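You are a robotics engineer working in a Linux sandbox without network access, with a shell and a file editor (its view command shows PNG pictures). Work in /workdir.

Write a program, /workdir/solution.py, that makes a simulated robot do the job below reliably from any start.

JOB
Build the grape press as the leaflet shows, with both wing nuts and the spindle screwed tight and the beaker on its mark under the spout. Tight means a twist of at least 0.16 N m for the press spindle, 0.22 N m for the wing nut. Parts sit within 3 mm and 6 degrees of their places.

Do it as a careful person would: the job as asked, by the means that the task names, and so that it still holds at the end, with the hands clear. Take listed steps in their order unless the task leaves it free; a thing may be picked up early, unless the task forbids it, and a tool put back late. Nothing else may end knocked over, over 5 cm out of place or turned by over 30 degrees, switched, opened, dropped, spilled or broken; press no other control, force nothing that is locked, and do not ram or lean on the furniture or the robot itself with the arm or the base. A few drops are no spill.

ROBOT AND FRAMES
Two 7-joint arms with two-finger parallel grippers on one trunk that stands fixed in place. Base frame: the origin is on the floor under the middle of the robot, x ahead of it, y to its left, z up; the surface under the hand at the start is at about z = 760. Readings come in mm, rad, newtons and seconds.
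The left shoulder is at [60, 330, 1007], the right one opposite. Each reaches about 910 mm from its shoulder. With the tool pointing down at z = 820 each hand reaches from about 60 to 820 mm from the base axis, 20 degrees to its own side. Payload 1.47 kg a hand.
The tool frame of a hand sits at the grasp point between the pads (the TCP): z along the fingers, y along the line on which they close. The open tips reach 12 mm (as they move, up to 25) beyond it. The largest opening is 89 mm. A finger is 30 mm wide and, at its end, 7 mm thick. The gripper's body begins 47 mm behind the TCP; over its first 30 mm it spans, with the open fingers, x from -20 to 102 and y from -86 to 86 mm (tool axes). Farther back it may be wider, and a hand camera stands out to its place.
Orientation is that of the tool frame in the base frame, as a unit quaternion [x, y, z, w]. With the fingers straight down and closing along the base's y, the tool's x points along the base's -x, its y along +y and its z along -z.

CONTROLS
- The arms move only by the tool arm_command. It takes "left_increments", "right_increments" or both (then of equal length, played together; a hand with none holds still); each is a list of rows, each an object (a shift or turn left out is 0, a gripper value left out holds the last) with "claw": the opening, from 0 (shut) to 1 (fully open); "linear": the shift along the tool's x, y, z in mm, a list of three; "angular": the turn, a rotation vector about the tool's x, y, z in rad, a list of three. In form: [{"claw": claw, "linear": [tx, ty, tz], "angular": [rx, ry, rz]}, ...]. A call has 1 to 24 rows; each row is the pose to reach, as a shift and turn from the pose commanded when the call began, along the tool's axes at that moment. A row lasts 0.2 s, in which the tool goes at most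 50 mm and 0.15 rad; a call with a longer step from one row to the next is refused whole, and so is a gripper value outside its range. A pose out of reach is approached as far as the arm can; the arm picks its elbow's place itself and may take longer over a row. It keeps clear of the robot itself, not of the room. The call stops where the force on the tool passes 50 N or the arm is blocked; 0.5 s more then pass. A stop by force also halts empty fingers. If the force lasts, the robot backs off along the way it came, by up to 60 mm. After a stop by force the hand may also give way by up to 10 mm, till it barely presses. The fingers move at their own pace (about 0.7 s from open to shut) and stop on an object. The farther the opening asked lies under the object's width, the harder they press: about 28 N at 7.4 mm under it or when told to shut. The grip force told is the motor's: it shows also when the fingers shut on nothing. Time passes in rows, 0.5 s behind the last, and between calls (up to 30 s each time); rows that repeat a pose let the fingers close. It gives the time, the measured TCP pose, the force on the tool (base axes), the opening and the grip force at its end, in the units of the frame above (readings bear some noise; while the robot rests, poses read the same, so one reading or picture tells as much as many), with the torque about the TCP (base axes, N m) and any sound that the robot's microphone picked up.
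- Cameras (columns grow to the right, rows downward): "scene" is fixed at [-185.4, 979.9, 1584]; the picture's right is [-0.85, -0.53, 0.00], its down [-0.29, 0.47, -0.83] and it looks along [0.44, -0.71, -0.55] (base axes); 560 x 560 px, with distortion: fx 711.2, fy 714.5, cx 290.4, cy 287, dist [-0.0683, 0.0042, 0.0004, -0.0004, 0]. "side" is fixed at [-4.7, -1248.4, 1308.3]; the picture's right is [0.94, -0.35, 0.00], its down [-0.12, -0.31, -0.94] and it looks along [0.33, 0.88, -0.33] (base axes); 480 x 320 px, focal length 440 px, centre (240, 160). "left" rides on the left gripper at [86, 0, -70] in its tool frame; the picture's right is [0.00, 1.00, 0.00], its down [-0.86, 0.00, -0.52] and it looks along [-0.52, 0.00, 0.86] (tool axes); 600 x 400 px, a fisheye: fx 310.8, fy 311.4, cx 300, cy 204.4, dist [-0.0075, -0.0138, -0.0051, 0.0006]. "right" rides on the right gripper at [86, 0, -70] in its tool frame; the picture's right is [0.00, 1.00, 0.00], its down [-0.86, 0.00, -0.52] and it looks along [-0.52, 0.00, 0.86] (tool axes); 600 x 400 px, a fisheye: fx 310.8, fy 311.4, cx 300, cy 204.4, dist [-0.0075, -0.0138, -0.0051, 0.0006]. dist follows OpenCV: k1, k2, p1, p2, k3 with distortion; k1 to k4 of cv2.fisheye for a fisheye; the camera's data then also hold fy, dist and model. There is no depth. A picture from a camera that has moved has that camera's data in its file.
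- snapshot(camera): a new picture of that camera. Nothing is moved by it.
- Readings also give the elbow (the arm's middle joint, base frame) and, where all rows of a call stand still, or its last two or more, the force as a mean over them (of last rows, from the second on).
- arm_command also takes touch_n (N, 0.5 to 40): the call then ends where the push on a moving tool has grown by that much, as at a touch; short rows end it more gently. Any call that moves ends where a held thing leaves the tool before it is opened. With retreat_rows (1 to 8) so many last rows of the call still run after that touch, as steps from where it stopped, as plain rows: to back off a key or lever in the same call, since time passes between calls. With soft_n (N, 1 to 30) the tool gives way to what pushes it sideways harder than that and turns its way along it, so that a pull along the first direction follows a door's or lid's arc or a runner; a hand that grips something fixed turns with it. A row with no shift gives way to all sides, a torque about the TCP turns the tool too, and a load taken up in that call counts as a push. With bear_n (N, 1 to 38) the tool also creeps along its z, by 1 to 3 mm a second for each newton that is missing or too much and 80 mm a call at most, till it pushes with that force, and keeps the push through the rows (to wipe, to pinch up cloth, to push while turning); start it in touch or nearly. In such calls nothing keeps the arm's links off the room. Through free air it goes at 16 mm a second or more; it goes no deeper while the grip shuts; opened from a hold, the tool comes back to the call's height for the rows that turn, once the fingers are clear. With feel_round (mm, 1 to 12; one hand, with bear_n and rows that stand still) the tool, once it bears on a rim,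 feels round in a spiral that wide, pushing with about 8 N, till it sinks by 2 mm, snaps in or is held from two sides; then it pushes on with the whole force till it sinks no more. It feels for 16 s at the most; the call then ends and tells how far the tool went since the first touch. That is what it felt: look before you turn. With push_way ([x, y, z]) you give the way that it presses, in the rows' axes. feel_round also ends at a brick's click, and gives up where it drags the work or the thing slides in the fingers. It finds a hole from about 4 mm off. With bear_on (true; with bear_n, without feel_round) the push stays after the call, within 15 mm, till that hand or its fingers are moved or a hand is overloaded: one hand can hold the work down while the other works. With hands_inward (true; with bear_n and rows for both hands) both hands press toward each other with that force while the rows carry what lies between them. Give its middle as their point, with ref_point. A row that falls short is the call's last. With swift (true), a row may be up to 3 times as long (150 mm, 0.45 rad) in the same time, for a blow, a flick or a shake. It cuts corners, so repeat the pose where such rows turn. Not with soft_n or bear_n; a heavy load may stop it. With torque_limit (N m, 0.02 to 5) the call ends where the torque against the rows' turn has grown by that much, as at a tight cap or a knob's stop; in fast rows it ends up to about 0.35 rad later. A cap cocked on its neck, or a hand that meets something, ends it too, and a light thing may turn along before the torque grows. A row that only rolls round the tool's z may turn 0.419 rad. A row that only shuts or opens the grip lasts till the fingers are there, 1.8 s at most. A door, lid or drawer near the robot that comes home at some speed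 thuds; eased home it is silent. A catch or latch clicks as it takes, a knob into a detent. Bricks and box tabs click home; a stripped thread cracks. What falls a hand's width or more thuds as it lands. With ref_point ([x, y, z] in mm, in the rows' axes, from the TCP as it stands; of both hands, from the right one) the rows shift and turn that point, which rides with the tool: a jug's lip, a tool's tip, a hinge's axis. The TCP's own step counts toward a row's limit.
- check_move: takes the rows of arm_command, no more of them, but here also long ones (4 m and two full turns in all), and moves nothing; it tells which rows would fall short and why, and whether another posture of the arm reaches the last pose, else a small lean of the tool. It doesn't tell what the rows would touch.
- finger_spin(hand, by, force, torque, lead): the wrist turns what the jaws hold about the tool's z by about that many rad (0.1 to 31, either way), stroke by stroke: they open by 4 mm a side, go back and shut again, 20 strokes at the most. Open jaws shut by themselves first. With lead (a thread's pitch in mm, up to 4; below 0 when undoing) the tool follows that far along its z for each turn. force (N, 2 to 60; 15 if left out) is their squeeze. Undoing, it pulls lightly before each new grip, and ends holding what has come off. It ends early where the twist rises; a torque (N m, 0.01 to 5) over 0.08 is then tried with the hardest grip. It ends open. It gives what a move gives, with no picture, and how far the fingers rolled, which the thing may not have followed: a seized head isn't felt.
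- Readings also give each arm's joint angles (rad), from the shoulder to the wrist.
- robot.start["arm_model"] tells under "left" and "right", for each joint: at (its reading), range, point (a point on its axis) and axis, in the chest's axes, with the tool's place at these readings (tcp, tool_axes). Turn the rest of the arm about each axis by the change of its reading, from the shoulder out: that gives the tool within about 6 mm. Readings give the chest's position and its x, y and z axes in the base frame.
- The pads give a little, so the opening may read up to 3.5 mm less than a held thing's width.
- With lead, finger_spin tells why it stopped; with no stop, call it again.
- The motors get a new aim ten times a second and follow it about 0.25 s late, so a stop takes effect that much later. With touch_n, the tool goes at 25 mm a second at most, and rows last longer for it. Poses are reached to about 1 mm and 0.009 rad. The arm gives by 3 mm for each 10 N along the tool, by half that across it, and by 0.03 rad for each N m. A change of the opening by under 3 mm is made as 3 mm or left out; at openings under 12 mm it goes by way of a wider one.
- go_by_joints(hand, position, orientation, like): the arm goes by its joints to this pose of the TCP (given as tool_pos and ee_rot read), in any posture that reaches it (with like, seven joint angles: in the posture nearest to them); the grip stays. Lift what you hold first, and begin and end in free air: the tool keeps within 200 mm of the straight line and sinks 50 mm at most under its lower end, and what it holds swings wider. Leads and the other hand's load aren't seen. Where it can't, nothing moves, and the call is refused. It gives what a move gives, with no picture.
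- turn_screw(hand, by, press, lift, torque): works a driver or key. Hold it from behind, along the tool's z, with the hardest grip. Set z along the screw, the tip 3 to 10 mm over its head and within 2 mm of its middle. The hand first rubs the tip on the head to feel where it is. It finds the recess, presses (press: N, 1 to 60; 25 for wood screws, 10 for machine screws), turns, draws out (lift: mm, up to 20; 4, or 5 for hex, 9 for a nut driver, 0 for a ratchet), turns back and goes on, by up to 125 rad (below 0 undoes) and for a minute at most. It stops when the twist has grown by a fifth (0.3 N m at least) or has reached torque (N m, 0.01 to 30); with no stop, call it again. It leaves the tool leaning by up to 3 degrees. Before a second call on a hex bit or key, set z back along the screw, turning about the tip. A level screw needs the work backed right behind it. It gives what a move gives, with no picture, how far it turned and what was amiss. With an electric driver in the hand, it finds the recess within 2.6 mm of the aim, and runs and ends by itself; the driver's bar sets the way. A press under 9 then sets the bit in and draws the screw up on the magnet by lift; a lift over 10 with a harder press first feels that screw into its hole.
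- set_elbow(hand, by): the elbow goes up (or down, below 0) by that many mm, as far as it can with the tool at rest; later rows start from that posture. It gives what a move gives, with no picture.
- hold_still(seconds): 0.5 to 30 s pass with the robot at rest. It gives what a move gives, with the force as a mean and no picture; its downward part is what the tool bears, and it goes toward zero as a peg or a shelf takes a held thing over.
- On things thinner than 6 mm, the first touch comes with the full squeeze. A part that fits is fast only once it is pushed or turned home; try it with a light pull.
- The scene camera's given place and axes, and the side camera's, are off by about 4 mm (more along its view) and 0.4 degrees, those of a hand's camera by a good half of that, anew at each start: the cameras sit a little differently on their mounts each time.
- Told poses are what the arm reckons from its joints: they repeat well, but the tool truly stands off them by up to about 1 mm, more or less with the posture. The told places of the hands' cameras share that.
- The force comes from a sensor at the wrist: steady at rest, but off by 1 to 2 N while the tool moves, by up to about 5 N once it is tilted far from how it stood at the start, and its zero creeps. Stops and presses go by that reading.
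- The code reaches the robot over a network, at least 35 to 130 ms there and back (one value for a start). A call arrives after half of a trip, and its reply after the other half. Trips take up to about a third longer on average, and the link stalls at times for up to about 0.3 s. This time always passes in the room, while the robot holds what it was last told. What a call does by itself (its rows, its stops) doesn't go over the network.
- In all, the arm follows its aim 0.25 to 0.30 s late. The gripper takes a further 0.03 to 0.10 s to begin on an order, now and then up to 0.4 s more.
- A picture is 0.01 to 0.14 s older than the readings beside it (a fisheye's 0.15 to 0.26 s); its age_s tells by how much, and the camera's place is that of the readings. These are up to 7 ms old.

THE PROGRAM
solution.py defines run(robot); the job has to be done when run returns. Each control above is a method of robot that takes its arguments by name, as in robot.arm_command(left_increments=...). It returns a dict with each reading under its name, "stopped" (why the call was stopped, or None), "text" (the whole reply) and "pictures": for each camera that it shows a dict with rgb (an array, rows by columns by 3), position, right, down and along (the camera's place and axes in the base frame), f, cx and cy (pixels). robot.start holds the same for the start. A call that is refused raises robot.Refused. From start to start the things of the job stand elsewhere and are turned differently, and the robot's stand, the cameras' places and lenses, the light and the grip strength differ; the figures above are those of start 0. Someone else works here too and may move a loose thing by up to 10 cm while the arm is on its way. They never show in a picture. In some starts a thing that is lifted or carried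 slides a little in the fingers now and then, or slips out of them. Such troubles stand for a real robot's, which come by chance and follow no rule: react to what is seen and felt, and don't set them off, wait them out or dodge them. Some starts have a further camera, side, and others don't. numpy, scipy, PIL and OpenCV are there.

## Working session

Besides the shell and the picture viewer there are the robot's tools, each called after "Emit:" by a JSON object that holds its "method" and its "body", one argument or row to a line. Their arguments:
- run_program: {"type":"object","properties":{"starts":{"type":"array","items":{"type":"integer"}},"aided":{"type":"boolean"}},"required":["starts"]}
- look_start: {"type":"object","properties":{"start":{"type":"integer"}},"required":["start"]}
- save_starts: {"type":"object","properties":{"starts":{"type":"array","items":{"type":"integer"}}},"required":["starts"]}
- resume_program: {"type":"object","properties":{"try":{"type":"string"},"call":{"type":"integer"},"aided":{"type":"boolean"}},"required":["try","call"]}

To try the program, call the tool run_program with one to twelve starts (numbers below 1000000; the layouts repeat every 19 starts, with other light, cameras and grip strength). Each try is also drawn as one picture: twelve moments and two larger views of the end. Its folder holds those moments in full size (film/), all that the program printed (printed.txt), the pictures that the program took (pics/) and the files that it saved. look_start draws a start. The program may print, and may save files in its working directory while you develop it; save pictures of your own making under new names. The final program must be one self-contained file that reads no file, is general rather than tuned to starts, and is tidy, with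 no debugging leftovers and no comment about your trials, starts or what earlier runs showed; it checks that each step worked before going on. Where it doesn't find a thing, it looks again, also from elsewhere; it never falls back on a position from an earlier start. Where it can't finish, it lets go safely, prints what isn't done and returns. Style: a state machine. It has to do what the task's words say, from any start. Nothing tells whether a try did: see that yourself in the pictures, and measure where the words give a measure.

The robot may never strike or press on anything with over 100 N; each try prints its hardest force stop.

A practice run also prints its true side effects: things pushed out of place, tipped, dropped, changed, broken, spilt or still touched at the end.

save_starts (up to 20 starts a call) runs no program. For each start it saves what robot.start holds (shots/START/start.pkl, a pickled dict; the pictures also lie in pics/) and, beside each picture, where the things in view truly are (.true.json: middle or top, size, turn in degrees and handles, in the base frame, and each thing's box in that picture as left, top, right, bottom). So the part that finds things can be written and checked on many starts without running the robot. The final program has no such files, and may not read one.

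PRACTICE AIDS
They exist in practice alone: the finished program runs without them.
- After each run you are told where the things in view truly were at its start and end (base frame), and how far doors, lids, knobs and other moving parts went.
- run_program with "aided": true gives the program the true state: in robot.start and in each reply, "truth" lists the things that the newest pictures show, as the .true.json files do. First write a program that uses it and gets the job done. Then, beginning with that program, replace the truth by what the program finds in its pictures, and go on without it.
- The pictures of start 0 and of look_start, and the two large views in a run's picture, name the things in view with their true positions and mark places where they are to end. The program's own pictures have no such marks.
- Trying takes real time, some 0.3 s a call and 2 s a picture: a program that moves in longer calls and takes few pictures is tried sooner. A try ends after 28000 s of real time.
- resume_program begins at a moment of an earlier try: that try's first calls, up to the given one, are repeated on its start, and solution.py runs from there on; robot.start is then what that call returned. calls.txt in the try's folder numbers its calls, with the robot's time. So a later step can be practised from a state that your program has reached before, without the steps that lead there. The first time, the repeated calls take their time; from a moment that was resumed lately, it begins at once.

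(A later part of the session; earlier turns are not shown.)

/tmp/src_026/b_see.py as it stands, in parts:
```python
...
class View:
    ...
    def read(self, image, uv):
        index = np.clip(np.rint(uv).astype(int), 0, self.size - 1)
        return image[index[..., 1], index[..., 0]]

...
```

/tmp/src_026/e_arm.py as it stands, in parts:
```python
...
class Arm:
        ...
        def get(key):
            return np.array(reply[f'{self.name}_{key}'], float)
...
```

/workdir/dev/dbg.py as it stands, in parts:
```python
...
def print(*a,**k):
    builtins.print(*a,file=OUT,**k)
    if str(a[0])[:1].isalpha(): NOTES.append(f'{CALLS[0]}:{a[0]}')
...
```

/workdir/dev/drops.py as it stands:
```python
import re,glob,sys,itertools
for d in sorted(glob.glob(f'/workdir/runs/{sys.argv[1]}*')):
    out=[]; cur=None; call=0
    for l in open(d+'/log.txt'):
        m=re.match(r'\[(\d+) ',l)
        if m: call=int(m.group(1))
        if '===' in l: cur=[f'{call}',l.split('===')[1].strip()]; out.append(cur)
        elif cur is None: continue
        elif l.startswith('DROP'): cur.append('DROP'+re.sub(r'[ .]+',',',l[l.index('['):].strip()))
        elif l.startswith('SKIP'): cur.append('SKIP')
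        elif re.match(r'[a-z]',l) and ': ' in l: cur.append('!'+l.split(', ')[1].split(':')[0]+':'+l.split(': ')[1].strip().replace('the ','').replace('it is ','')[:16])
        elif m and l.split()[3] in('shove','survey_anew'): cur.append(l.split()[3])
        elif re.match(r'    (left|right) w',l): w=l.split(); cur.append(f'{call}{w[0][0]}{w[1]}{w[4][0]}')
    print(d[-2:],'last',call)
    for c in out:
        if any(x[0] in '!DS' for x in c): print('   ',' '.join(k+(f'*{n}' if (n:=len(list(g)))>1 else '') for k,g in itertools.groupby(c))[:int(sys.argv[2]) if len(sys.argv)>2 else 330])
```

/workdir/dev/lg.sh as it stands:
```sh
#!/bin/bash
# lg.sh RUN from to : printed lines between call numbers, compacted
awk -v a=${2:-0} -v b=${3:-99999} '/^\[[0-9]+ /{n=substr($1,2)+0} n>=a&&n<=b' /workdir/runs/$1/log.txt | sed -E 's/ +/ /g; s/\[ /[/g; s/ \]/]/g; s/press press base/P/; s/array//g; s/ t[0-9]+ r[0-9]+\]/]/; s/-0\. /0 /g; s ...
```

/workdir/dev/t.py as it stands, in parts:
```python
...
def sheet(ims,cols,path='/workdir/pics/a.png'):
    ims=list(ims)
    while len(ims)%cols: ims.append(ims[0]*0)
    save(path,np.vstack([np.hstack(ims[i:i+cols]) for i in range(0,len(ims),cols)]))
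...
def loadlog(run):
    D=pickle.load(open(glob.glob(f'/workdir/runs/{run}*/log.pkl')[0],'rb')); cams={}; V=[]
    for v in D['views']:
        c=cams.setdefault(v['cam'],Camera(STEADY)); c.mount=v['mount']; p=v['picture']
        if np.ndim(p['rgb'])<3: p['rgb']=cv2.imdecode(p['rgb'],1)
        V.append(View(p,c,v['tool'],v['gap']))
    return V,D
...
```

Emit:
{"method": "run_program", "body": {
  "starts": [95,96,97,98,99,100,101,102,103,104,105,106],
  "aided": true
}}

```text
start 95: the program ran to its end; ended at 1582 s after 973 calls; force stops 0; side effects: none; picture: runs/027_start95/film.png
truly, at the start (base frame, mm): grape press base middle [384.0, -22.0, 862.0], turned -97.0 degrees; oak stave middle [278.0, 374.0, 808.0], turned -90.0 degrees; oak stave middle [278.0, 322.0, 808.0], turned -90.0 degrees; oak stave middle [278.0, 270.0, 808.0], turned -90.0 degrees; oak stave middle [278.0, 218.0, 808.0], turned -90.0 degrees; oak stave middle [278.0, 166.0, 808.0], turned -90.0 degrees; oak stave middle [333.0, 374.0, 808.0], turned -90.0 degrees; oak stave middle [333.0, 322.0, 808.0], turned -90.0 degrees; oak stave middle [333.0, 270.0, 808.0], turned -90.0 degrees; oak stave middle [333.0, 218.0, 808.0], turned -90.0 degrees; oak stave middle [333.0, 166.0, 808.0], turned -90.0 degrees; pressing plunger middle [493.0, 340.0, 808.0], turned -90.0 degrees; press yoke middle [393.0, 270.0, 779.0], turned -90.0 degrees; lower hoop middle [325.0, -272.0, 778.0], turned -90.0 degrees; top ring middle [481.0, -272.0, 779.0], turned -90.0 degrees; juice beaker middle [488.0, -411.0, 790.0], turned -90.0 degrees
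truly, at the end (base frame, mm): grape press base middle [385.0, -22.0, 862.0], turned -97.0 degrees; oak stave middle [359.0, -19.0, 856.0], turned -97.0 degrees; oak stave middle [374.0, 13.0, 856.0], turned -133.0 degrees; oak stave middle [405.0, 29.0, 856.0], turned 11.0 degrees; oak stave middle [439.0, 24.0, 856.0], turned -25.0 degrees; oak stave middle [464.0, 0.0, 856.0], turned -61.0 degrees; oak stave middle [365.0, -53.0, 856.0], turned 119.0 degrees; oak stave middle [390.0, -77.0, 856.0], turned 155.0 degrees; oak stave middle [425.0, -81.0, 856.0], turned 11.0 degrees; oak stave middle [455.0, -65.0, 856.0], turned 47.0 degrees; oak stave middle [470.0, -34.0, 856.0], turned -97.0 degrees; pressing plunger middle [414.0, -27.0, 872.0], turned -101.0 degrees; press yoke middle [415.0, -27.0, 941.0], turned -97.0 degrees; lower hoop middle [415.0, -27.0, 842.0], turned -7.0 degrees; top ring middle [414.0, -28.0, 887.0], turned 173.0 degrees; juice beaker middle [298.0, -11.0, 790.0], turned 139.0 degrees
970:The grape press is built. | 973:TRUE staves(10) 1.1; beaker 0.4,0.7,0.0; hoop 0.5,-0.9,0.0 -90d; plunger -0.5,-1.0,0.0; ring -0.4,-2.0,-0.5 -90d; yoke 0.5,-0.9,0.0 | 973:END calls 973 t1582 real 1553 cpu 129 left 0

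start 96: the program ran to its end; ended at 1711 s after 1027 calls; force stops 0; side effects: none; picture: runs/027_start96/film.png
truly, at the start (base frame, mm): grape press base middle [466.0, -128.0, 862.0], turned -87.0 degrees; oak stave middle [330.0, 260.0, 808.0], turned -89.0 degrees; oak stave middle [331.0, 208.0, 808.0], turned -89.0 degrees; oak stave middle [332.0, 156.0, 808.0], turned -89.0 degrees; oak stave middle [333.0, 104.0, 808.0], turned -89.0 degrees; oak stave middle [334.0, 52.0, 808.0], turned -89.0 degrees; oak stave middle [385.0, 261.0, 808.0], turned -89.0 degrees; oak stave middle [386.0, 209.0, 808.0], turned -89.0 degrees; oak stave middle [387.0, 157.0, 808.0], turned -89.0 degrees; oak stave middle [388.0, 105.0, 808.0], turned -89.0 degrees; oak stave middle [389.0, 53.0, 808.0], turned -89.0 degrees; pressing plunger middle [567.0, 266.0, 808.0], turned 101.0 degrees; press yoke middle [447.0, 158.0, 779.0], turned -89.0 degrees; lower hoop middle [375.0, -372.0, 778.0], turned -90.0 degrees; top ring middle [531.0, -372.0, 779.0], turned -90.0 degrees; juice beaker middle [516.0, -524.0, 790.0], turned 158.0 degrees
truly, at the end (base frame, mm): grape press base middle [466.0, -128.0, 862.0], turned -87.0 degrees; oak stave middle [441.0, -130.0, 856.0], turned 93.0 degrees; oak stave middle [449.0, -97.0, 856.0], turned -123.0 degrees; oak stave middle [476.0, -75.0, 856.0], turned 21.0 degrees; oak stave middle [511.0, -73.0, 856.0], turned -15.0 degrees; oak stave middle [540.0, -91.0, 856.0], turned -51.0 degrees; oak stave middle [453.0, -162.0, 856.0], turned 129.0 degrees; oak stave middle [482.0, -181.0, 856.0], turned 165.0 degrees; oak stave middle [516.0, -178.0, 856.0], turned 21.0 degrees; oak stave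 middle [543.0, -157.0, 856.0], turned 57.0 degrees; oak stave middle [552.0, -123.0, 856.0], turned -87.0 degrees; pressing plunger middle [497.0, -127.0, 872.0], turned 103.0 degrees; press yoke middle [497.0, -126.0, 941.0], turned -87.0 degrees; lower hoop middle [496.0, -127.0, 842.0], turned -177.0 degrees; top ring middle [498.0, -126.0, 887.0], turned -177.0 degrees; juice beaker middle [378.0, -131.0, 790.0], turned 91.0 degrees
1024:The grape press is built. | 1027:TRUE staves(10) 1.2; beaker -0.3,1.2,0.0; hoop -0.2,-0.3,0.0 -90d; plunger 0.8,-0.4,0.0; ring 1.8,0.6,-0.5 -90d; yoke 0.8,0.6,0.0 | 1027:END calls 1027 t1711 real 1735 cpu 160 left 0

start 97: the program ran to its end; ended at 3050 s after 1289 calls; force stops 0; side effects: gp nut1 is still touched; picture: runs/027_start97/film.png
truly, at the start (base frame, mm): grape press base middle [416.0, -73.0, 862.0], turned -94.0 degrees; oak stave middle [278.0, 324.0, 808.0], turned -90.0 degrees; oak stave middle [278.0, 272.0, 808.0], turned -90.0 degrees; oak stave middle [278.0, 220.0, 808.0], turned -90.0 degrees; oak stave middle [278.0, 168.0, 808.0], turned -90.0 degrees; oak stave middle [278.0, 116.0, 808.0], turned -90.0 degrees; oak stave middle [333.0, 324.0, 808.0], turned -90.0 degrees; oak stave middle [333.0, 272.0, 808.0], turned -90.0 degrees; oak stave middle [333.0, 220.0, 808.0], turned -90.0 degrees; oak stave middle [333.0, 168.0, 808.0], turned -90.0 degrees; oak stave middle [333.0, 116.0, 808.0], turned -90.0 degrees; pressing plunger middle [489.0, 304.0, 808.0], turned 8.0 degrees; press yoke middle [393.0, 220.0, 779.0], turned -90.0 degrees; lower hoop middle [288.0, -306.0, 778.0], turned 162.0 degrees; top ring middle [481.0, -322.0, 779.0], turned -90.0 degrees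; juice beaker middle [481.0, -504.0, 786.0], turned -122.0 degrees
truly, at the end (base frame, mm): grape press base middle [416.0, -73.0, 862.0], turned -94.0 degrees; oak stave middle [390.0, -71.0, 856.0], turned -95.0 degrees; oak stave middle [404.0, -39.0, 856.0], turned -130.0 degrees; oak stave middle [433.0, -21.0, 856.0], turned 14.0 degrees; oak stave middle [467.0, -23.0, 856.0], turned 158.0 degrees; oak stave middle [494.0, -45.0, 856.0], turned -58.0 degrees; oak stave middle [398.0, -104.0, 856.0], turned 122.0 degrees; oak stave middle [425.0, -126.0, 856.0], turned 158.0 degrees; oak stave middle [459.0, -129.0, 856.0], turned 14.0 degrees; oak stave middle [489.0, -111.0, 856.0], turned 50.0 degrees; oak stave middle [502.0, -78.0, 856.0], turned -94.0 degrees; pressing plunger middle [445.0, -75.0, 872.0], turned 10.0 degrees; press yoke middle [446.0, -76.0, 941.0], turned -94.0 degrees; lower hoop middle [447.0, -74.0, 842.0], turned -4.0 degrees; top ring middle [447.0, -77.0, 888.0], turned 175.0 degrees; juice beaker middle [481.0, -504.0, 786.0], turned -122.0 degrees
1286:Not done: | 1289:TRUE staves(10) 0.9; beaker 183.6,-425.5,-4.0; hoop 0.9,0.9,0.0 -90d; plunger -1.0,-0.2,0.0; ring 1.1,-2.1,0.5 89d; yoke 0.0,-1.1,0.0 | 1289:END calls 1289 t3050 real 3651 cpu 1183 left 3

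start 98: the program ran to its end; ended at 1270 s after 790 calls; force stops 0; side effects: none; picture: runs/027_start98/film.png
truly, at the start (base frame, mm): grape press base middle [400.0, -132.0, 862.0], turned -91.0 degrees; oak stave middle [286.0, 276.0, 808.0], turned -92.0 degrees; oak stave middle [284.0, 224.0, 808.0], turned -92.0 degrees; oak stave middle [282.0, 172.0, 808.0], turned -92.0 degrees; oak stave middle [280.0, 120.0, 808.0], turned -92.0 degrees; oak stave middle [278.0, 68.0, 808.0], turned -92.0 degrees; oak stave middle [341.0, 273.0, 808.0], turned -92.0 degrees; oak stave middle [339.0, 221.0, 808.0], turned -92.0 degrees; oak stave middle [337.0, 169.0, 808.0], turned -92.0 degrees; oak stave middle [335.0, 118.0, 808.0], turned -92.0 degrees; oak stave middle [333.0, 66.0, 808.0], turned -92.0 degrees; pressing plunger middle [497.0, 248.0, 808.0], turned 169.0 degrees; press yoke middle [397.0, 167.0, 779.0], turned -92.0 degrees; lower hoop middle [287.0, -363.0, 778.0], turned 10.0 degrees; top ring middle [481.0, -377.0, 779.0], turned -91.0 degrees; juice beaker middle [477.0, -559.0, 785.0], turned 13.0 degrees
truly, at the end (base frame, mm): grape press base middle [400.0, -132.0, 862.0], turned -91.0 degrees; oak stave middle [374.0, -131.0, 856.0], turned 89.0 degrees; oak stave middle [385.0, -99.0, 856.0], turned -127.0 degrees; oak stave middle [413.0, -79.0, 856.0], turned -163.0 degrees; oak stave middle [448.0, -79.0, 856.0], turned 161.0 degrees; oak stave middle [475.0, -100.0, 856.0], turned -55.0 degrees; oak stave middle [384.0, -164.0, 856.0], turned 125.0 degrees; oak stave middle [412.0, -185.0, 856.0], turned 161.0 degrees; oak stave middle [447.0, -186.0, 856.0], turned 17.0 degrees; oak stave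 middle [474.0, -166.0, 856.0], turned 54.0 degrees; oak stave middle [486.0, -133.0, 856.0], turned -90.0 degrees; pressing plunger middle [430.0, -133.0, 872.0], turned 172.0 degrees; press yoke middle [430.0, -133.0, 941.0], turned 89.0 degrees; lower hoop middle [431.0, -131.0, 842.0], turned 179.0 degrees; top ring middle [431.0, -133.0, 887.0], turned 179.0 degrees; juice beaker middle [313.0, -131.0, 790.0], turned 110.0 degrees
787:The grape press is built. | 790:TRUE staves(10) 0.7; beaker 1.1,-0.5,0.0; hoop 1.1,1.3,0.0 -90d; plunger 0.1,-0.7,0.0; ring 1.1,-0.7,-0.5 -90d; yoke 0.1,-0.7,0.0 | 790:END calls 790 t1270 real 1258 cpu 65 left 0

start 99: the program ran to its end; ended at 1311 s after 799 calls; force stops 0; side effects: none; picture: runs/027_start99/film.png
truly, at the start (base frame, mm): grape press base middle [473.0, -171.0, 862.0], turned -90.0 degrees; oak stave middle [325.0, 219.0, 808.0], turned -90.0 degrees; oak stave middle [326.0, 167.0, 808.0], turned -90.0 degrees; oak stave middle [326.0, 115.0, 808.0], turned -90.0 degrees; oak stave middle [326.0, 63.0, 808.0], turned -90.0 degrees; oak stave middle [327.0, 11.0, 808.0], turned -90.0 degrees; oak stave middle [380.0, 219.0, 808.0], turned -90.0 degrees; oak stave middle [381.0, 167.0, 808.0], turned -90.0 degrees; oak stave middle [381.0, 115.0, 808.0], turned -90.0 degrees; oak stave middle [381.0, 63.0, 808.0], turned -90.0 degrees; oak stave middle [382.0, 11.0, 808.0], turned -90.0 degrees; pressing plunger middle [548.0, 149.0, 808.0], turned -25.0 degrees; press yoke middle [441.0, 116.0, 779.0], turned -90.0 degrees; lower hoop middle [323.0, -421.0, 778.0], turned -92.0 degrees; top ring middle [535.0, -394.0, 779.0], turned -166.0 degrees; juice beaker middle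 [539.0, -608.0, 784.0], turned -173.0 degrees
truly, at the end (base frame, mm): grape press base middle [473.0, -170.0, 862.0], turned -90.0 degrees; oak stave middle [447.0, -170.0, 856.0], turned 89.0 degrees; oak stave middle [458.0, -138.0, 856.0], turned -126.0 degrees; oak stave middle [486.0, -118.0, 856.0], turned 18.0 degrees; oak stave middle [521.0, -118.0, 856.0], turned -18.0 degrees; oak stave middle [548.0, -138.0, 856.0], turned -54.0 degrees; oak stave middle [457.0, -203.0, 856.0], turned 127.0 degrees; oak stave middle [485.0, -223.0, 856.0], turned 162.0 degrees; oak stave middle [520.0, -224.0, 856.0], turned 17.0 degrees; oak stave middle [548.0, -204.0, 856.0], turned 54.0 degrees; oak stave middle [559.0, -171.0, 856.0], turned -91.0 degrees; pressing plunger middle [503.0, -171.0, 872.0], turned -21.0 degrees; press yoke middle [504.0, -171.0, 941.0], turned -90.0 degrees; lower hoop middle [504.0, -169.0, 842.0], turned -178.0 degrees; top ring middle [504.0, -172.0, 887.0], turned 178.0 degrees; juice beaker middle [385.0, -170.0, 790.0], turned -112.0 degrees
796:The grape press is built. | 799:TRUE staves(10) 0.9; beaker 0.1,-0.4,0.0; hoop 1.1,1.6,0.0 -88d; plunger 0.1,-0.5,0.0; ring 1.1,-1.4,-0.5 88d; yoke 1.1,-0.4,0.0 | 799:END calls 799 t1311 real 1273 cpu 62 left 0

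start 100: the program ran to its end; ended at 1242 s after 748 calls; force stops 0; side effects: none; picture: runs/027_start100/film.png
truly, at the start (base frame, mm): grape press base middle [489.0, -132.0, 862.0], turned -92.0 degrees; oak stave middle [382.0, 288.0, 808.0], turned -93.0 degrees; oak stave middle [380.0, 237.0, 808.0], turned -93.0 degrees; oak stave middle [377.0, 185.0, 808.0], turned -93.0 degrees; oak stave middle [375.0, 133.0, 808.0], turned -93.0 degrees; oak stave middle [372.0, 81.0, 808.0], turned -93.0 degrees; oak stave middle [437.0, 286.0, 808.0], turned -93.0 degrees; oak stave middle [435.0, 234.0, 808.0], turned -93.0 degrees; oak stave middle [432.0, 182.0, 808.0], turned -93.0 degrees; oak stave middle [429.0, 130.0, 808.0], turned -93.0 degrees; oak stave middle [427.0, 78.0, 808.0], turned -93.0 degrees; pressing plunger middle [593.0, 257.0, 808.0], turned 98.0 degrees; press yoke middle [492.0, 179.0, 779.0], turned -93.0 degrees; lower hoop middle [426.0, -381.0, 778.0], turned -89.0 degrees; top ring middle [582.0, -378.0, 779.0], turned -89.0 degrees; juice beaker middle [551.0, -563.0, 785.0], turned -28.0 degrees
truly, at the end (base frame, mm): grape press base middle [489.0, -132.0, 862.0], turned -92.0 degrees; oak stave middle [464.0, -131.0, 856.0], turned 88.0 degrees; oak stave middle [476.0, -99.0, 856.0], turned -128.0 degrees; oak stave middle [504.0, -80.0, 856.0], turned 16.0 degrees; oak stave middle [539.0, -80.0, 856.0], turned -20.0 degrees; oak stave middle [566.0, -102.0, 856.0], turned -56.0 degrees; oak stave middle [473.0, -164.0, 856.0], turned 124.0 degrees; oak stave middle [500.0, -185.0, 856.0], turned 160.0 degrees; oak stave middle [535.0, -186.0, 856.0], turned 16.0 degrees; oak stave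 middle [563.0, -168.0, 856.0], turned 52.0 degrees; oak stave middle [575.0, -135.0, 856.0], turned -92.0 degrees; pressing plunger middle [520.0, -134.0, 872.0], turned 94.0 degrees; press yoke middle [520.0, -134.0, 941.0], turned 88.0 degrees; lower hoop middle [519.0, -133.0, 842.0], turned -2.0 degrees; top ring middle [520.0, -134.0, 887.0], turned 177.0 degrees; juice beaker middle [402.0, -128.0, 790.0], turned 17.0 degrees
745:The grape press is built. | 748:TRUE staves(10) 1.1; beaker 0.6,0.6,0.0; hoop -0.3,0.0,0.0 -90d; plunger 0.7,-0.9,0.0; ring 0.7,-0.9,-0.5 89d; yoke 0.7,-0.9,0.0 | 748:END calls 748 t1242 real 1192 cpu 63 left 0

start 101: the program ran to its end; ended at 1370 s after 851 calls; force stops 0; side effects: none; picture: runs/027_start101/film.png
truly, at the start (base frame, mm): grape press base middle [485.0, -52.0, 862.0], turned -91.0 degrees; oak stave middle [378.0, 324.0, 808.0], turned -90.0 degrees; oak stave middle [378.0, 272.0, 808.0], turned -90.0 degrees; oak stave middle [378.0, 220.0, 808.0], turned -90.0 degrees; oak stave middle [378.0, 168.0, 808.0], turned -90.0 degrees; oak stave middle [378.0, 116.0, 808.0], turned -90.0 degrees; oak stave middle [433.0, 324.0, 808.0], turned -90.0 degrees; oak stave middle [433.0, 272.0, 808.0], turned -90.0 degrees; oak stave middle [433.0, 220.0, 808.0], turned -90.0 degrees; oak stave middle [433.0, 168.0, 808.0], turned -90.0 degrees; oak stave middle [433.0, 116.0, 808.0], turned -90.0 degrees; pressing plunger middle [622.0, 332.0, 808.0], turned 174.0 degrees; press yoke middle [493.0, 220.0, 779.0], turned -90.0 degrees; lower hoop middle [425.0, -322.0, 778.0], turned -90.0 degrees; top ring middle [581.0, -322.0, 779.0], turned -90.0 degrees; juice beaker middle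 [588.0, -461.0, 790.0], turned -90.0 degrees
truly, at the end (base frame, mm): grape press base middle [485.0, -52.0, 862.0], turned -91.0 degrees; oak stave middle [459.0, -52.0, 856.0], turned 89.0 degrees; oak stave middle [470.0, -19.0, 856.0], turned -126.0 degrees; oak stave middle [499.0, 1.0, 856.0], turned 18.0 degrees; oak stave middle [533.0, 0.0, 856.0], turned -19.0 degrees; oak stave middle [560.0, -20.0, 856.0], turned -55.0 degrees; oak stave middle [469.0, -84.0, 856.0], turned 125.0 degrees; oak stave middle [497.0, -105.0, 856.0], turned 161.0 degrees; oak stave middle [532.0, -106.0, 856.0], turned 17.0 degrees; oak stave middle [560.0, -86.0, 856.0], turned 53.0 degrees; oak stave middle [571.0, -54.0, 856.0], turned -91.0 degrees; pressing plunger middle [515.0, -53.0, 872.0], turned 171.0 degrees; press yoke middle [515.0, -53.0, 941.0], turned -91.0 degrees; lower hoop middle [517.0, -52.0, 842.0], turned 179.0 degrees; top ring middle [513.0, -52.0, 887.0], turned 179.0 degrees; juice beaker middle [397.0, -50.0, 790.0], turned 178.0 degrees
848:The grape press is built. | 851:TRUE staves(10) 1.0; beaker -0.0,0.4,0.0; hoop 2.0,0.6,0.0 -90d; plunger 0.0,-0.5,0.0; ring -2.0,0.5,-0.5 -90d; yoke 0.0,-0.5,0.0 | 851:END calls 851 t1370 real 1307 cpu 79 left 0

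start 102: the program ran to its end; ended at 1594 s after 938 calls; force stops 0; side effects: none; picture: runs/027_start102/film.png
truly, at the start (base frame, mm): grape press base middle [450.0, -28.0, 862.0], turned -87.0 degrees; oak stave middle [328.0, 374.0, 808.0], turned -90.0 degrees; oak stave middle [328.0, 322.0, 808.0], turned -90.0 degrees; oak stave middle [328.0, 270.0, 808.0], turned -90.0 degrees; oak stave middle [328.0, 218.0, 808.0], turned -90.0 degrees; oak stave middle [328.0, 166.0, 808.0], turned -90.0 degrees; oak stave middle [383.0, 374.0, 808.0], turned -90.0 degrees; oak stave middle [383.0, 322.0, 808.0], turned -90.0 degrees; oak stave middle [383.0, 270.0, 808.0], turned -90.0 degrees; oak stave middle [383.0, 218.0, 808.0], turned -90.0 degrees; oak stave middle [383.0, 166.0, 808.0], turned -90.0 degrees; pressing plunger middle [543.0, 340.0, 808.0], turned -90.0 degrees; press yoke middle [443.0, 270.0, 779.0], turned -90.0 degrees; lower hoop middle [375.0, -272.0, 778.0], turned -90.0 degrees; top ring middle [531.0, -272.0, 779.0], turned -90.0 degrees; juice beaker middle [537.0, -428.0, 790.0], turned 22.0 degrees
truly, at the end (base frame, mm): grape press base middle [451.0, -29.0, 862.0], turned -87.0 degrees; oak stave middle [425.0, -30.0, 856.0], turned -87.0 degrees; oak stave middle [434.0, 3.0, 856.0], turned -124.0 degrees; oak stave middle [460.0, 25.0, 856.0], turned 21.0 degrees; oak stave middle [495.0, 27.0, 856.0], turned -15.0 degrees; oak stave middle [524.0, 8.0, 856.0], turned -51.0 degrees; oak stave middle [437.0, -62.0, 856.0], turned -51.0 degrees; oak stave middle [466.0, -81.0, 856.0], turned 165.0 degrees; oak stave middle [501.0, -79.0, 856.0], turned 21.0 degrees; oak stave middle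 [528.0, -58.0, 856.0], turned 57.0 degrees; oak stave middle [537.0, -24.0, 856.0], turned -87.0 degrees; pressing plunger middle [480.0, -28.0, 872.0], turned -86.0 degrees; press yoke middle [481.0, -28.0, 941.0], turned -87.0 degrees; lower hoop middle [481.0, -27.0, 842.0], turned -177.0 degrees; top ring middle [481.0, -28.0, 887.0], turned -178.0 degrees; juice beaker middle [362.0, -33.0, 790.0], turned -71.0 degrees
935:The grape press is built. | 938:TRUE staves(10) 1.0; beaker -0.9,-0.2,0.0; hoop 0.2,0.3,0.0 -90d; plunger -0.8,-0.7,0.0; ring 0.2,-0.7,-0.5 89d; yoke 0.2,-0.7,0.0 | 938:END calls 938 t1594 real 1509 cpu 137 left 0

start 103: the program ran to its end; ended at 1410 s after 807 calls; force stops 0; side effects: none; picture: runs/027_start103/film.png
truly, at the start (base frame, mm): grape press base middle [513.0, -178.0, 862.0], turned -94.0 degrees; oak stave middle [378.0, 224.0, 808.0], turned -90.0 degrees; oak stave middle [378.0, 172.0, 808.0], turned -90.0 degrees; oak stave middle [378.0, 120.0, 808.0], turned -90.0 degrees; oak stave middle [378.0, 68.0, 808.0], turned -90.0 degrees; oak stave middle [378.0, 16.0, 808.0], turned -90.0 degrees; oak stave middle [433.0, 224.0, 808.0], turned -90.0 degrees; oak stave middle [433.0, 172.0, 808.0], turned -90.0 degrees; oak stave middle [433.0, 120.0, 808.0], turned -90.0 degrees; oak stave middle [433.0, 68.0, 808.0], turned -90.0 degrees; oak stave middle [433.0, 16.0, 808.0], turned -90.0 degrees; pressing plunger middle [593.0, 190.0, 808.0], turned -90.0 degrees; press yoke middle [493.0, 120.0, 779.0], turned -90.0 degrees; lower hoop middle [425.0, -422.0, 778.0], turned -90.0 degrees; top ring middle [581.0, -422.0, 779.0], turned -90.0 degrees; juice beaker middle [588.0,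 -561.0, 790.0], turned -90.0 degrees
truly, at the end (base frame, mm): grape press base middle [513.0, -178.0, 862.0], turned -94.0 degrees; oak stave middle [488.0, -176.0, 856.0], turned 86.0 degrees; oak stave middle [501.0, -144.0, 856.0], turned -130.0 degrees; oak stave middle [530.0, -126.0, 856.0], turned 14.0 degrees; oak stave middle [564.0, -128.0, 856.0], turned -22.0 degrees; oak stave middle [590.0, -150.0, 856.0], turned -59.0 degrees; oak stave middle [496.0, -210.0, 856.0], turned 122.0 degrees; oak stave middle [522.0, -232.0, 856.0], turned 158.0 degrees; oak stave middle [557.0, -234.0, 856.0], turned 14.0 degrees; oak stave middle [586.0, -216.0, 856.0], turned 50.0 degrees; oak stave middle [599.0, -184.0, 856.0], turned -94.0 degrees; pressing plunger middle [545.0, -180.0, 872.0], turned 80.0 degrees; press yoke middle [543.0, -180.0, 941.0], turned -94.0 degrees; lower hoop middle [544.0, -179.0, 842.0], turned -4.0 degrees; top ring middle [544.0, -181.0, 887.0], turned 175.0 degrees; juice beaker middle [425.0, -171.0, 790.0], turned -156.0 degrees
804:The grape press is built. | 807:TRUE staves(10) 1.1; beaker -0.5,0.1,0.0; hoop 0.7,1.1,0.0 -90d; plunger 1.8,0.2,0.0; ring 0.9,-0.8,-0.5 89d; yoke -0.2,0.1,0.0 | 807:END calls 807 t1410 real 1398 cpu 100 left 0

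start 104: the program ran to its end; ended at 1474 s after 914 calls; force stops 0; side effects: none; picture: runs/027_start104/film.png
truly, at the start (base frame, mm): grape press base middle [423.0, -70.0, 862.0], turned -90.0 degrees; oak stave middle [272.0, 326.0, 808.0], turned -90.0 degrees; oak stave middle [273.0, 274.0, 808.0], turned -90.0 degrees; oak stave middle [273.0, 222.0, 808.0], turned -90.0 degrees; oak stave middle [273.0, 170.0, 808.0], turned -90.0 degrees; oak stave middle [273.0, 118.0, 808.0], turned -90.0 degrees; oak stave middle [327.0, 326.0, 808.0], turned -90.0 degrees; oak stave middle [328.0, 274.0, 808.0], turned -90.0 degrees; oak stave middle [328.0, 222.0, 808.0], turned -90.0 degrees; oak stave middle [328.0, 170.0, 808.0], turned -90.0 degrees; oak stave middle [328.0, 118.0, 808.0], turned -90.0 degrees; pressing plunger middle [513.0, 277.0, 808.0], turned 102.0 degrees; press yoke middle [388.0, 222.0, 779.0], turned -90.0 degrees; lower hoop middle [276.0, -329.0, 778.0], turned 70.0 degrees; top ring middle [486.0, -337.0, 779.0], turned -89.0 degrees; juice beaker middle [476.0, -492.0, 790.0], turned -177.0 degrees
truly, at the end (base frame, mm): grape press base middle [423.0, -70.0, 862.0], turned -90.0 degrees; oak stave middle [398.0, -71.0, 856.0], turned -90.0 degrees; oak stave middle [408.0, -37.0, 856.0], turned -126.0 degrees; oak stave middle [436.0, -17.0, 856.0], turned -162.0 degrees; oak stave middle [471.0, -18.0, 856.0], turned -18.0 degrees; oak stave middle [498.0, -38.0, 856.0], turned -54.0 degrees; oak stave middle [408.0, -103.0, 856.0], turned 126.0 degrees; oak stave middle [436.0, -123.0, 856.0], turned 162.0 degrees; oak stave middle [470.0, -124.0, 856.0], turned 17.0 degrees; oak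 stave middle [498.0, -103.0, 856.0], turned 54.0 degrees; oak stave middle [509.0, -71.0, 856.0], turned -90.0 degrees; pressing plunger middle [453.0, -72.0, 872.0], turned 94.0 degrees; press yoke middle [453.0, -70.0, 941.0], turned -90.0 degrees; lower hoop middle [453.0, -71.0, 842.0], turned 180.0 degrees; top ring middle [451.0, -71.0, 887.0], turned 0.0 degrees; juice beaker middle [335.0, -69.0, 790.0], turned 85.0 degrees
911:The grape press is built. | 914:TRUE staves(10) 1.2; beaker -0.1,1.2,0.0; hoop -0.1,-0.7,0.0 -90d; plunger -0.1,-1.7,0.0; ring -2.1,-0.7,-0.5 -90d; yoke -0.1,0.3,0.0 | 914:END calls 914 t1474 real 1480 cpu 128 left 0

start 105: the program ran to its end; ended at 1369 s after 815 calls; force stops 0; side effects: none; picture: runs/027_start105/film.png
truly, at the start (base frame, mm): grape press base middle [446.0, -164.0, 862.0], turned -89.0 degrees; oak stave middle [327.0, 223.0, 808.0], turned -90.0 degrees; oak stave middle [327.0, 171.0, 808.0], turned -90.0 degrees; oak stave middle [328.0, 119.0, 808.0], turned -90.0 degrees; oak stave middle [328.0, 67.0, 808.0], turned -90.0 degrees; oak stave middle [328.0, 15.0, 808.0], turned -90.0 degrees; oak stave middle [382.0, 223.0, 808.0], turned -90.0 degrees; oak stave middle [382.0, 171.0, 808.0], turned -90.0 degrees; oak stave middle [383.0, 119.0, 808.0], turned -90.0 degrees; oak stave middle [383.0, 67.0, 808.0], turned -90.0 degrees; oak stave middle [383.0, 15.0, 808.0], turned -90.0 degrees; pressing plunger middle [557.0, 172.0, 808.0], turned 147.0 degrees; press yoke middle [443.0, 119.0, 779.0], turned -90.0 degrees; lower hoop middle [374.0, -425.0, 778.0], turned -89.0 degrees; top ring middle [530.0, -421.0, 779.0], turned -89.0 degrees; juice beaker middle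 [476.0, -549.0, 790.0], turned -3.0 degrees
truly, at the end (base frame, mm): grape press base middle [447.0, -164.0, 862.0], turned -90.0 degrees; oak stave middle [421.0, -164.0, 856.0], turned 90.0 degrees; oak stave middle [432.0, -131.0, 856.0], turned -126.0 degrees; oak stave middle [460.0, -111.0, 856.0], turned 18.0 degrees; oak stave middle [494.0, -111.0, 856.0], turned -17.0 degrees; oak stave middle [522.0, -131.0, 856.0], turned -54.0 degrees; oak stave middle [432.0, -197.0, 856.0], turned 126.0 degrees; oak stave middle [460.0, -217.0, 856.0], turned 162.0 degrees; oak stave middle [494.0, -218.0, 856.0], turned 18.0 degrees; oak stave middle [522.0, -197.0, 856.0], turned 54.0 degrees; oak stave middle [533.0, -163.0, 856.0], turned -90.0 degrees; pressing plunger middle [477.0, -164.0, 872.0], turned 148.0 degrees; press yoke middle [477.0, -165.0, 941.0], turned -90.0 degrees; lower hoop middle [477.0, -164.0, 842.0], turned -180.0 degrees; top ring middle [478.0, -165.0, 887.0], turned 180.0 degrees; juice beaker middle [359.0, -164.0, 790.0], turned 174.0 degrees
812:The grape press is built. | 815:TRUE staves(10) 0.9; beaker 0.0,0.2,0.0; hoop -0.0,-0.0,0.0 -90d; plunger -0.0,-0.0,0.0; ring 1.0,-1.0,-0.5 -90d; yoke -0.0,-1.0,0.0 | 815:END calls 815 t1368 real 1357 cpu 100 left 0

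start 106: the program ran to its end; ended at 1535 s after 969 calls; force stops 0; side effects: none; picture: runs/027_start106/film.png
truly, at the start (base frame, mm): grape press base middle [523.0, -120.0, 862.0], turned -90.0 degrees; oak stave middle [378.0, 274.0, 808.0], turned -90.0 degrees; oak stave middle [378.0, 222.0, 808.0], turned -90.0 degrees; oak stave middle [378.0, 170.0, 808.0], turned -90.0 degrees; oak stave middle [378.0, 118.0, 808.0], turned -90.0 degrees; oak stave middle [378.0, 66.0, 808.0], turned -90.0 degrees; oak stave middle [433.0, 274.0, 808.0], turned -90.0 degrees; oak stave middle [433.0, 222.0, 808.0], turned -90.0 degrees; oak stave middle [433.0, 170.0, 808.0], turned -90.0 degrees; oak stave middle [433.0, 118.0, 808.0], turned -90.0 degrees; oak stave middle [433.0, 66.0, 808.0], turned -90.0 degrees; pressing plunger middle [593.0, 240.0, 808.0], turned -90.0 degrees; press yoke middle [473.0, 126.0, 779.0], turned -94.0 degrees; lower hoop middle [386.0, -361.0, 778.0], turned -12.0 degrees; top ring middle [579.0, -395.0, 779.0], turned -93.0 degrees; juice beaker middle [614.0, -565.0, 783.0], turned -69.0 degrees
truly, at the end (base frame, mm): grape press base middle [524.0, -120.0, 862.0], turned -90.0 degrees; oak stave middle [498.0, -121.0, 856.0], turned 90.0 degrees; oak stave middle [509.0, -88.0, 856.0], turned -126.0 degrees; oak stave middle [537.0, -67.0, 856.0], turned 18.0 degrees; oak stave middle [571.0, -67.0, 856.0], turned -19.0 degrees; oak stave middle [599.0, -88.0, 856.0], turned -54.0 degrees; oak stave middle [508.0, -153.0, 856.0], turned 126.0 degrees; oak stave middle [537.0, -174.0, 856.0], turned 161.0 degrees; oak stave middle [571.0, -174.0, 856.0], turned 18.0 degrees; oak stave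 middle [599.0, -154.0, 856.0], turned -126.0 degrees; oak stave middle [610.0, -120.0, 856.0], turned -90.0 degrees; pressing plunger middle [554.0, -122.0, 872.0], turned 82.0 degrees; press yoke middle [555.0, -120.0, 941.0], turned 90.0 degrees; lower hoop middle [555.0, -120.0, 842.0], turned 0.0 degrees; top ring middle [555.0, -121.0, 887.0], turned 179.0 degrees; juice beaker middle [437.0, -120.0, 790.0], turned 5.0 degrees
966:The grape press is built. | 969:TRUE staves(10) 0.9; beaker 1.1,-0.2,0.0; hoop 1.1,0.5,0.0 -90d; plunger 0.1,-1.5,0.0; ring 1.1,-0.5,-0.5 89d; yoke 1.1,0.5,0.0 | 969:END calls 969 t1535 real 1413 cpu 88 left 0
```

```bash
cd /workdir; python3 dev/drops.py 027 420
```

```text
00 last 742
01 last 845
    695 16 spindle 695lw52f !transport:left arm was sto 729lw52f
02 last 932
    593 15 wing nut 593rw40P !seat:it has left fing 637lw40P 671rw40P 703lw40f
03 last 802
04 last 908
    186 5 stave 186rw9f !approach:not where it was 201rw9f
    348 11 top ring 348rw7f !transport:right arm was st 374rw7f
05 last 808
06 last 963
    118 2 stave 118rw9f !transport:right arm was st 141rw9f
    342 11 top ring 342rw7f !grasp:it has left fing 368rw7f
    391 12 plunger 391lw24f !approach:not where it was 417lw24f
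    440 13 yoke 440rw30f !transport:right arm was st 465rw30f !grasp:fingers met some 485lw30f !grasp:fingers met some 519lw30f !grasp:fingers met some 542lw30f !grasp:fingers met some 562rw30f
95 last 967
    602 15 wing nut 602rw40P !approach:not where it was 628rw22P 660rw40f
    760 16 spindle 760lw52f !check:it does not sit  853rw52f
96 last 1021
    562 15 wing nut 562rw22P !grasp:it has left fing 587rw22P !grasp:fingers did not  shove 644rw22P 676rw40f
    774 16 spindle 774lw52f !check:it does not sit  907rw52f
97 last 1285
    163 4 stave 163rw9f !check:it does not sit 
    205 5 stave 205rw9f !check:it does not sit  257rw28P 288rw9f
    330 7 stave 330rw9f !transport:right arm was st 352rw9f
    414 10 lower hoop 414lw7P !approach:left arm was sto 430rw7f
    528 14 wing nut 528rw22P !transport:right arm was st 696rw22P 729rw40f
    831 15 wing nut !find:nowhere to be se*3
98 last 783
    661 16 spindle 661rw52f !approach:not where it was 676rw52f
99 last 792
```

```bash
cd /workdir; bash dev/lg.sh 027_start97 0 70 | cut -c1-700 | grep -v '^$' | head -12; echo ...; bash dev/lg.sh 027_start97 525 700 | cut -c1-1500 ; bash dev/lg.sh 027_start97 828 1300 | cut -c1-900
```

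```text
[0] find_press  | search press base v[0, 1] {'count': 3} 0.6s [(([445.6, -75.4, 834.]), ([-0., -0., 1.]), -4)] | search leaflet v[0, 1] {'count': 3} 0.1s [(([675.2, -91.2, 891.]), ([0., -0., 1.]), -2)] | P v[2, 3, 4, 5] m0.89 e6096 d[-1.2 1.4 -0.1 0.1 0 0.2] | mount [-0.7 -0.1 -2.2 -0.1 0.2 -0.1] [444.4 -74. -0.1 -3.9 0.1] | P v[6, 7, 8, 9] m0.91 e6186 d[1.8 -0.8 0.1 0 0 -0.2] | mount [-1.6 1.4 4.4 0.2 0.1 -0.1] [446.2 -74.8 0 -4.1 0.]
[38] survey_mat  | search mat tray v[10, 11] {'count': 3} 0.3s [(([402.7, -360.3, 769.9]), ([-0., 0., 1.]), 0)] | search top ring v[10, 11] {} 0.5s [(([481. , -322.5, 779.8]), ([0., -0., 1.]), 90)] | search lower hoop v[10, 11] {} 0.6s [(([287.8, -305.8, 777.9]), ([0., 0., 1.]), 162)] | search beaker v[10, 11] {} 0.9s [(([480.3, -504.3, 785.8]), ([-0.01, -0.48, 0.88]), 11)] | search wing nut v[10, 11, 12, 13, 14, 15] {'count': 8} 9.0s [(([404.5, -513.1, 768.2]), ([-0.96, -0.26, -0.07]), -76), (([276.2, -507.5, 768.6]), ([-0.96, -0.27, -0.05]), 107)]
[56] survey_rack  | search rack tray v[16, 17] {'count': 3} 0.5s [(([401.7, 219.8, 769.9]), ([0., 0., 1.]), 0)] | search yoke v[16, 17] {} 1.4s [(([391.7, 219.8, 778.9]), ([0., 0., 1.]), 0)] | search plunger v[16, 17] {} 0.5s [(([487.9, 304. , 814.9]), ([-0., -0., 1.]), -9)] | search spindle v[16, 17, 18, 19] {'count': 4} 2.1s [(([506.3, 112.1, 796.8]), ([-0.91, 0.22, 0.35]), -96)]
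[70] next_step === 0 stave
[70] plan  | right w9 c0.09/0.09 0>0 final [332. 116. 808.]
[70] approach  | rec stave v[20] m0.79 e74 d[1.6 0.1 0.1 0 0. -0.]
...

[526] check  | P v[91] m0.61 e611 d[-0.4 0 0.1 0 0 -0.1] | rec yoke v[91] m0.83 e202 d[-0.2 0.1 -0.1 0 0 -0.] | off [0.3 0 -0.2 0.2 -0.1 -0.2]
[528] seated 
[528] next_step === 14 wing nut
[528] plan  | right w22 c1.28/0.03 12>0 PERCH [404. -513. 768.]
[528] approach  | rec wing nut v[92] m0.79 e73 d[-0.1 0.1 -0.2 0 0 0.]
[533] grasp  | feel free [0.4 -1.4 0.3] F[-0.7 1.3 -0.3] | feel touch [-0.1 -0.5 2.3] F[-1. 1.3 0.] | shut 20.3 F[-0.6 1.4 0.2]
[539] transport  | ! 542 ['heard: thud', 'stopped (right hand): the held thing left the tool; the commanded pose is now the measured one'] |wing nut, transport: the right arm was stopped on its way
[542] recover 
[544] find  | rec wing nut v[93, 94, 95] m0.14 e-165 d[1.3 -1.1 0.6 0.6 -0.7 -1.4] | closely wing nut v[93, 94, 95] 15.0s None | rec wing nut v[96, 97, 98] m0.12 e-164 d[0. 0.9 -1.2 1.7 0.5 1.] | closely wing nut v[96, 97, 98] 17.4s None | rec wing nut v[99, 100, 101] m0.15 e-161 d[1. 1.1 0.5 -3.1 -1.1 -2.6] | closely wing nut v[99, 100, 101] 18.2s None | rec wing nut v[102, 103, 104] m0.16 e-50 d[-0.4 0.5 -1.3 0.7 -3.7 -2.5] | closely wing nut v[102, 103, 104] 17.3s None | tray moved [2.6 -0.3 0 0 0 -0.2] | closely wing nut v[105, 106, 107] 21.6s None | closely wing nut v[108, 109, 110] 18.2s None | tray moved [-3.2 0.5 0 0 0. 0.2] | rec wing nut v[111, 112, 113] m0.24 e-35 d[-0.7 -1.6 1.4 -2.7 5. 1.7] | closely wing nut v[111, 112, 113] 19.8s None | closely wing nut v[114, 115, 116] 17.9s None | closely wing nut v[117, 118, 119] 16.5s None | closely wing nut v[120, 121, 122] 17.6s None | closely wing nut v[123, 124, 125] 14.0s None | closely wing nut v[126, 127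, 128] 19.3s None | rec wing nut v[129, 130, 131] m0.05 e-180 d[-3.5 1.6 2.1 -0.9 0.1 0.7] | closely wing nut v[129, 130, 131] 17.4s None | closely wing nut v[132, 133, 134] 20.7s None | rec wing nut v[135, 136, 137] m0.15 e-156 d[2.2 0.8 0.6 7.3 5.2 1.2] | closely wing nut v[135, 136, 137] 18.7s None
[696] plan  | right w22 c1.23/0.51 18>0 PERCH [276. -508. 769.]
[696] approach  | rec wing nut v[138] m0.81 e77 d[-0.3 0 0 0 0 0.]
[700] grasp  | feel free [0.3 0.2 0.6] F[-0.8 0.1 2.7] | feel touch [0.2 0.2 3.6] F[-0.7 0 0.8] | shut 22.0 F[-0.3 0.2 0.8]

[831] next_step === 15 wing nut
[831] find  | closely wing nut v[148, 149, 150] 16.7s None | closely wing nut v[151, 152, 153] 18.1s None | closely wing nut v[154, 155, 156] 16.2s None | closely wing nut v[157, 158, 159] 17.5s None | closely wing nut v[160, 161, 162] 13.8s None | closely wing nut v[163, 164, 165] 16.9s None | closely wing nut v[166, 167, 168] 14.3s None | closely wing nut v[169, 170, 171] 20.6s None | closely wing nut v[172, 173, 174] 20.4s None | rec wing nut v[175, 176, 177] m0.15 e-143 d[-1.4 0.1 -6.8 7.5 -7.8 1.] | closely wing nut v[175, 176, 177] 20.6s None | closely wing nut v[178, 179, 180] 18.2s None | rec wing nut v[181, 182, 183] m0.16 e-153 d[-0.3 -1.8 -2.6 0.4 6.2 3.2] | closely wing nut v[181, 182, 183] 17.6s (0.82, 47, ([502. , 174.2, 771.7]), ([-0.01, -0.85, 0.53])) | rec wing nut v[184, 185, 186] m0.61 e10 d[0.1 -0.7 0.3 1.1 0.1 0.1] | closely wing nut v[184, 185, 186] 4.3s None | clos
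[991] recover 
[991] find  | closely wing nut v[196, 197, 198] 17.4s None | closely wing nut v[199, 200, 201] 19.2s None | closely wing nut v[202, 203, 204] 17.0s None | closely wing nut v[205, 206, 207] 19.5s None | closely wing nut v[208, 209, 210] 16.1s None | closely wing nut v[211, 212, 213] 17.8s None | closely wing nut v[214, 215, 216] 16.2s None | closely wing nut v[217, 218, 219] 19.4s None | closely wing nut v[220, 221, 222] 17.7s None | rec wing nut v[223, 224, 225] m0.13 e-164 d[1.8 -1.5 -3.9 -5.7 9.9 -3.2] | closely wing nut v[223, 224, 225] 16.5s None | closely wing nut v[226, 227, 228] 16.7s None | rec wing nut v[229, 230, 231] m0.19 e-129 d[0.5 -0.9 -3.5 2.8 -1.4 3.5] | closely wing nut v[229, 230, 231] 17.8s None | tray moved [-2.4 -0.8 0 0. 0 0.3] | closely wing nut v[232, 233, 234] 15.7s None | closely wing nut v[235, 236, 237] 17.3s None | closely wing nut v[238, 239, 240] 16.3s Non
[1140] recover 
[1140] find  | closely wing nut v[241, 242, 243] 15.1s None | closely wing nut v[244, 245, 246] 16.5s None | closely wing nut v[247, 248, 249] 14.1s None | closely wing nut v[250, 251, 252] 19.6s None | closely wing nut v[253, 254, 255] 18.0s None | closely wing nut v[256, 257, 258] 20.6s None | closely wing nut v[259, 260, 261] 18.4s None | tray moved [2.7 0.8 0 0 0. -0.3] | closely wing nut v[262, 263, 264] 22.7s None | closely wing nut v[265, 266, 267] 22.8s None | rec wing nut v[268, 269, 270] m0.12 e-165 d[2. -1.1 -0.4 -2. -5.1 -4.9] | closely wing nut v[268, 269, 270] 20.1s None | closely wing nut v[271, 272, 273] 18.9s None | rec wing nut v[274, 275, 276] m0.17 e-118 d[0.4 -4.3 0 -2.3 -9. 1.1] | closely wing nut v[274, 275, 276] 18.6s None | tray moved [-2.8 -0.5 0 0 0 0.3] | closely wing nut v[277, 278, 279] 14.6s None | closely wing nut v[280, 281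, 282] 16.0s None | closely wing
[1285] give_up 
[1285] finish  |Not done: wing nut, spindle, beaker |TRUE staves(10) 0.9; beaker 183.6,-425.5,-4.0; hoop 0.9,0.9,0.0 -90d; plunger -1.0,-0.2,0.0; ring 1.1,-2.1,0.5 89d; yoke 0.0,-1.1,0.0 |END calls 1289 t3050 real 3651 cpu 1183 left 3
```

View /workdir/runs/027_start97/film.png

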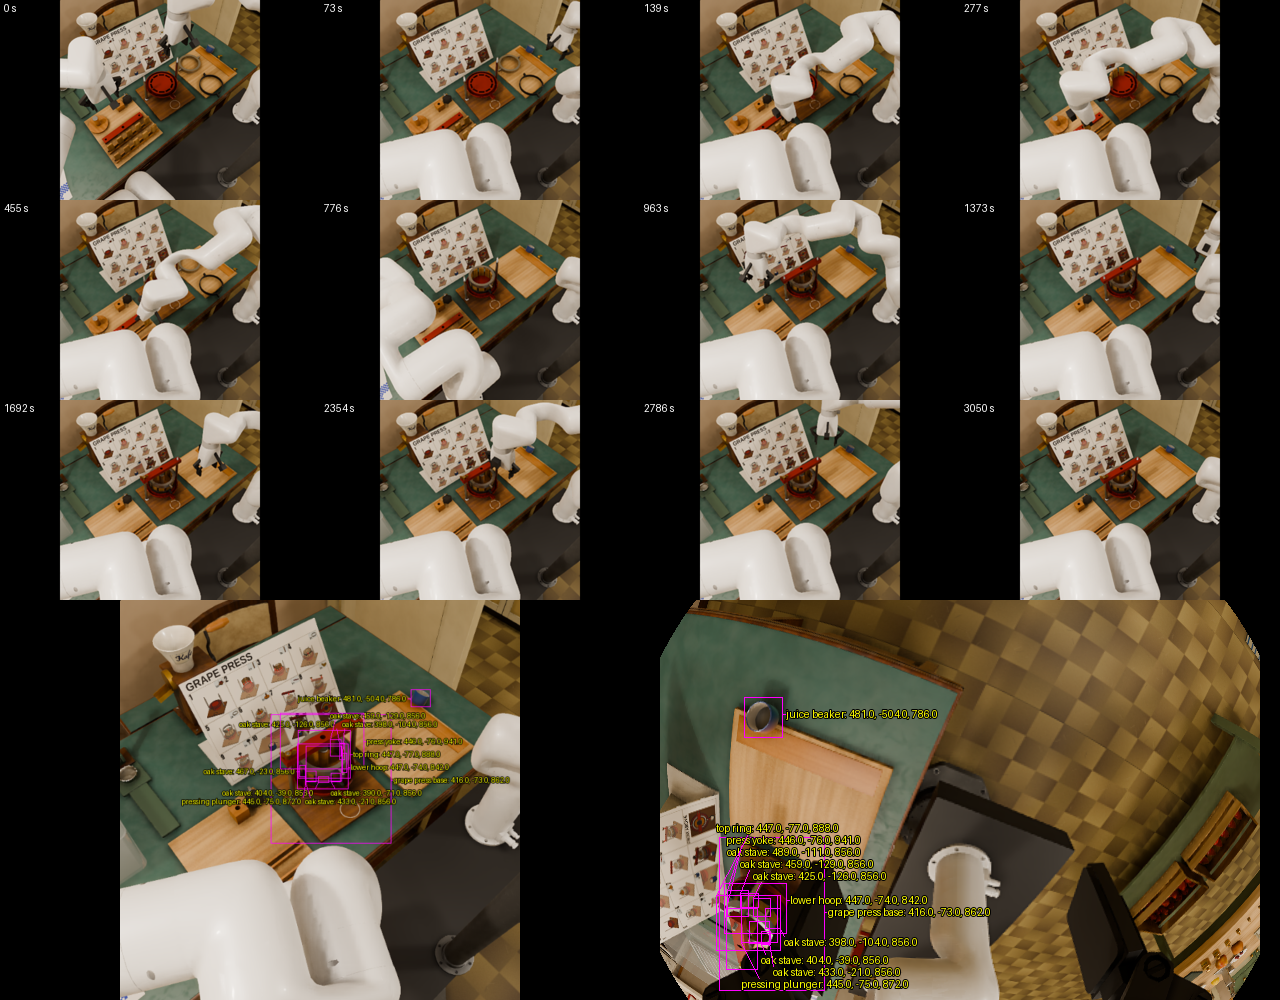

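```bash
cd /workdir; cat > /tmp/w1.py <<'EOF'
exec(open('/workdir/dev/t.py').read())
V,D=loadlog('027_start97')
for c,n,k,r in D['trace']:
    if 533<=c<=546: print(c,n,r and (np.round(r['right_tool_pos']),np.round(r['right_ee_rot'],2),r['right_finger_gap'],round(r['time'],1),r['stopped']), k.get('position') and np.round(k['position']))
print([(i,v['call']) for i,v in enumerate(D['views']) if 90<i<100])
ims=[V[i].rgb for i in (92,93,94,95,96,len(V)-1)]
sheet(ims,2)
EOF
OPENBLAS_NUM_THREADS=1 python3 /tmp/w1.py; ls runs/027_start97 runs/027_start97/film
```

```text
runs/027_start97:
calls.txt
film
film.png
log.pkl
log.txt
pics
printed.txt
solution.py

runs/027_start97/film:
00_0s.png
01_73s.png
02_139s.png
03_277s.png
04_455s.png
05_776s.png
06_963s.png
07_1373s.png
08_1692s.png
09_2354s.png
10_2786s.png
11_3050s.pngTraceback (most recent call last):
  File "/tmp/w1.py", line 4, in <module>
    if 533<=c<=546: print(c,n,r and (np.round(r['right_tool_pos']),np.round(r['right_ee_rot'],2),r['right_finger_gap'],round(r['time'],1),r['stopped']), k.get('position') and np.round(k['position']))
                                              ~^^^^^^^^^^^^^^^^^^
KeyError: 'right_tool_pos'
```

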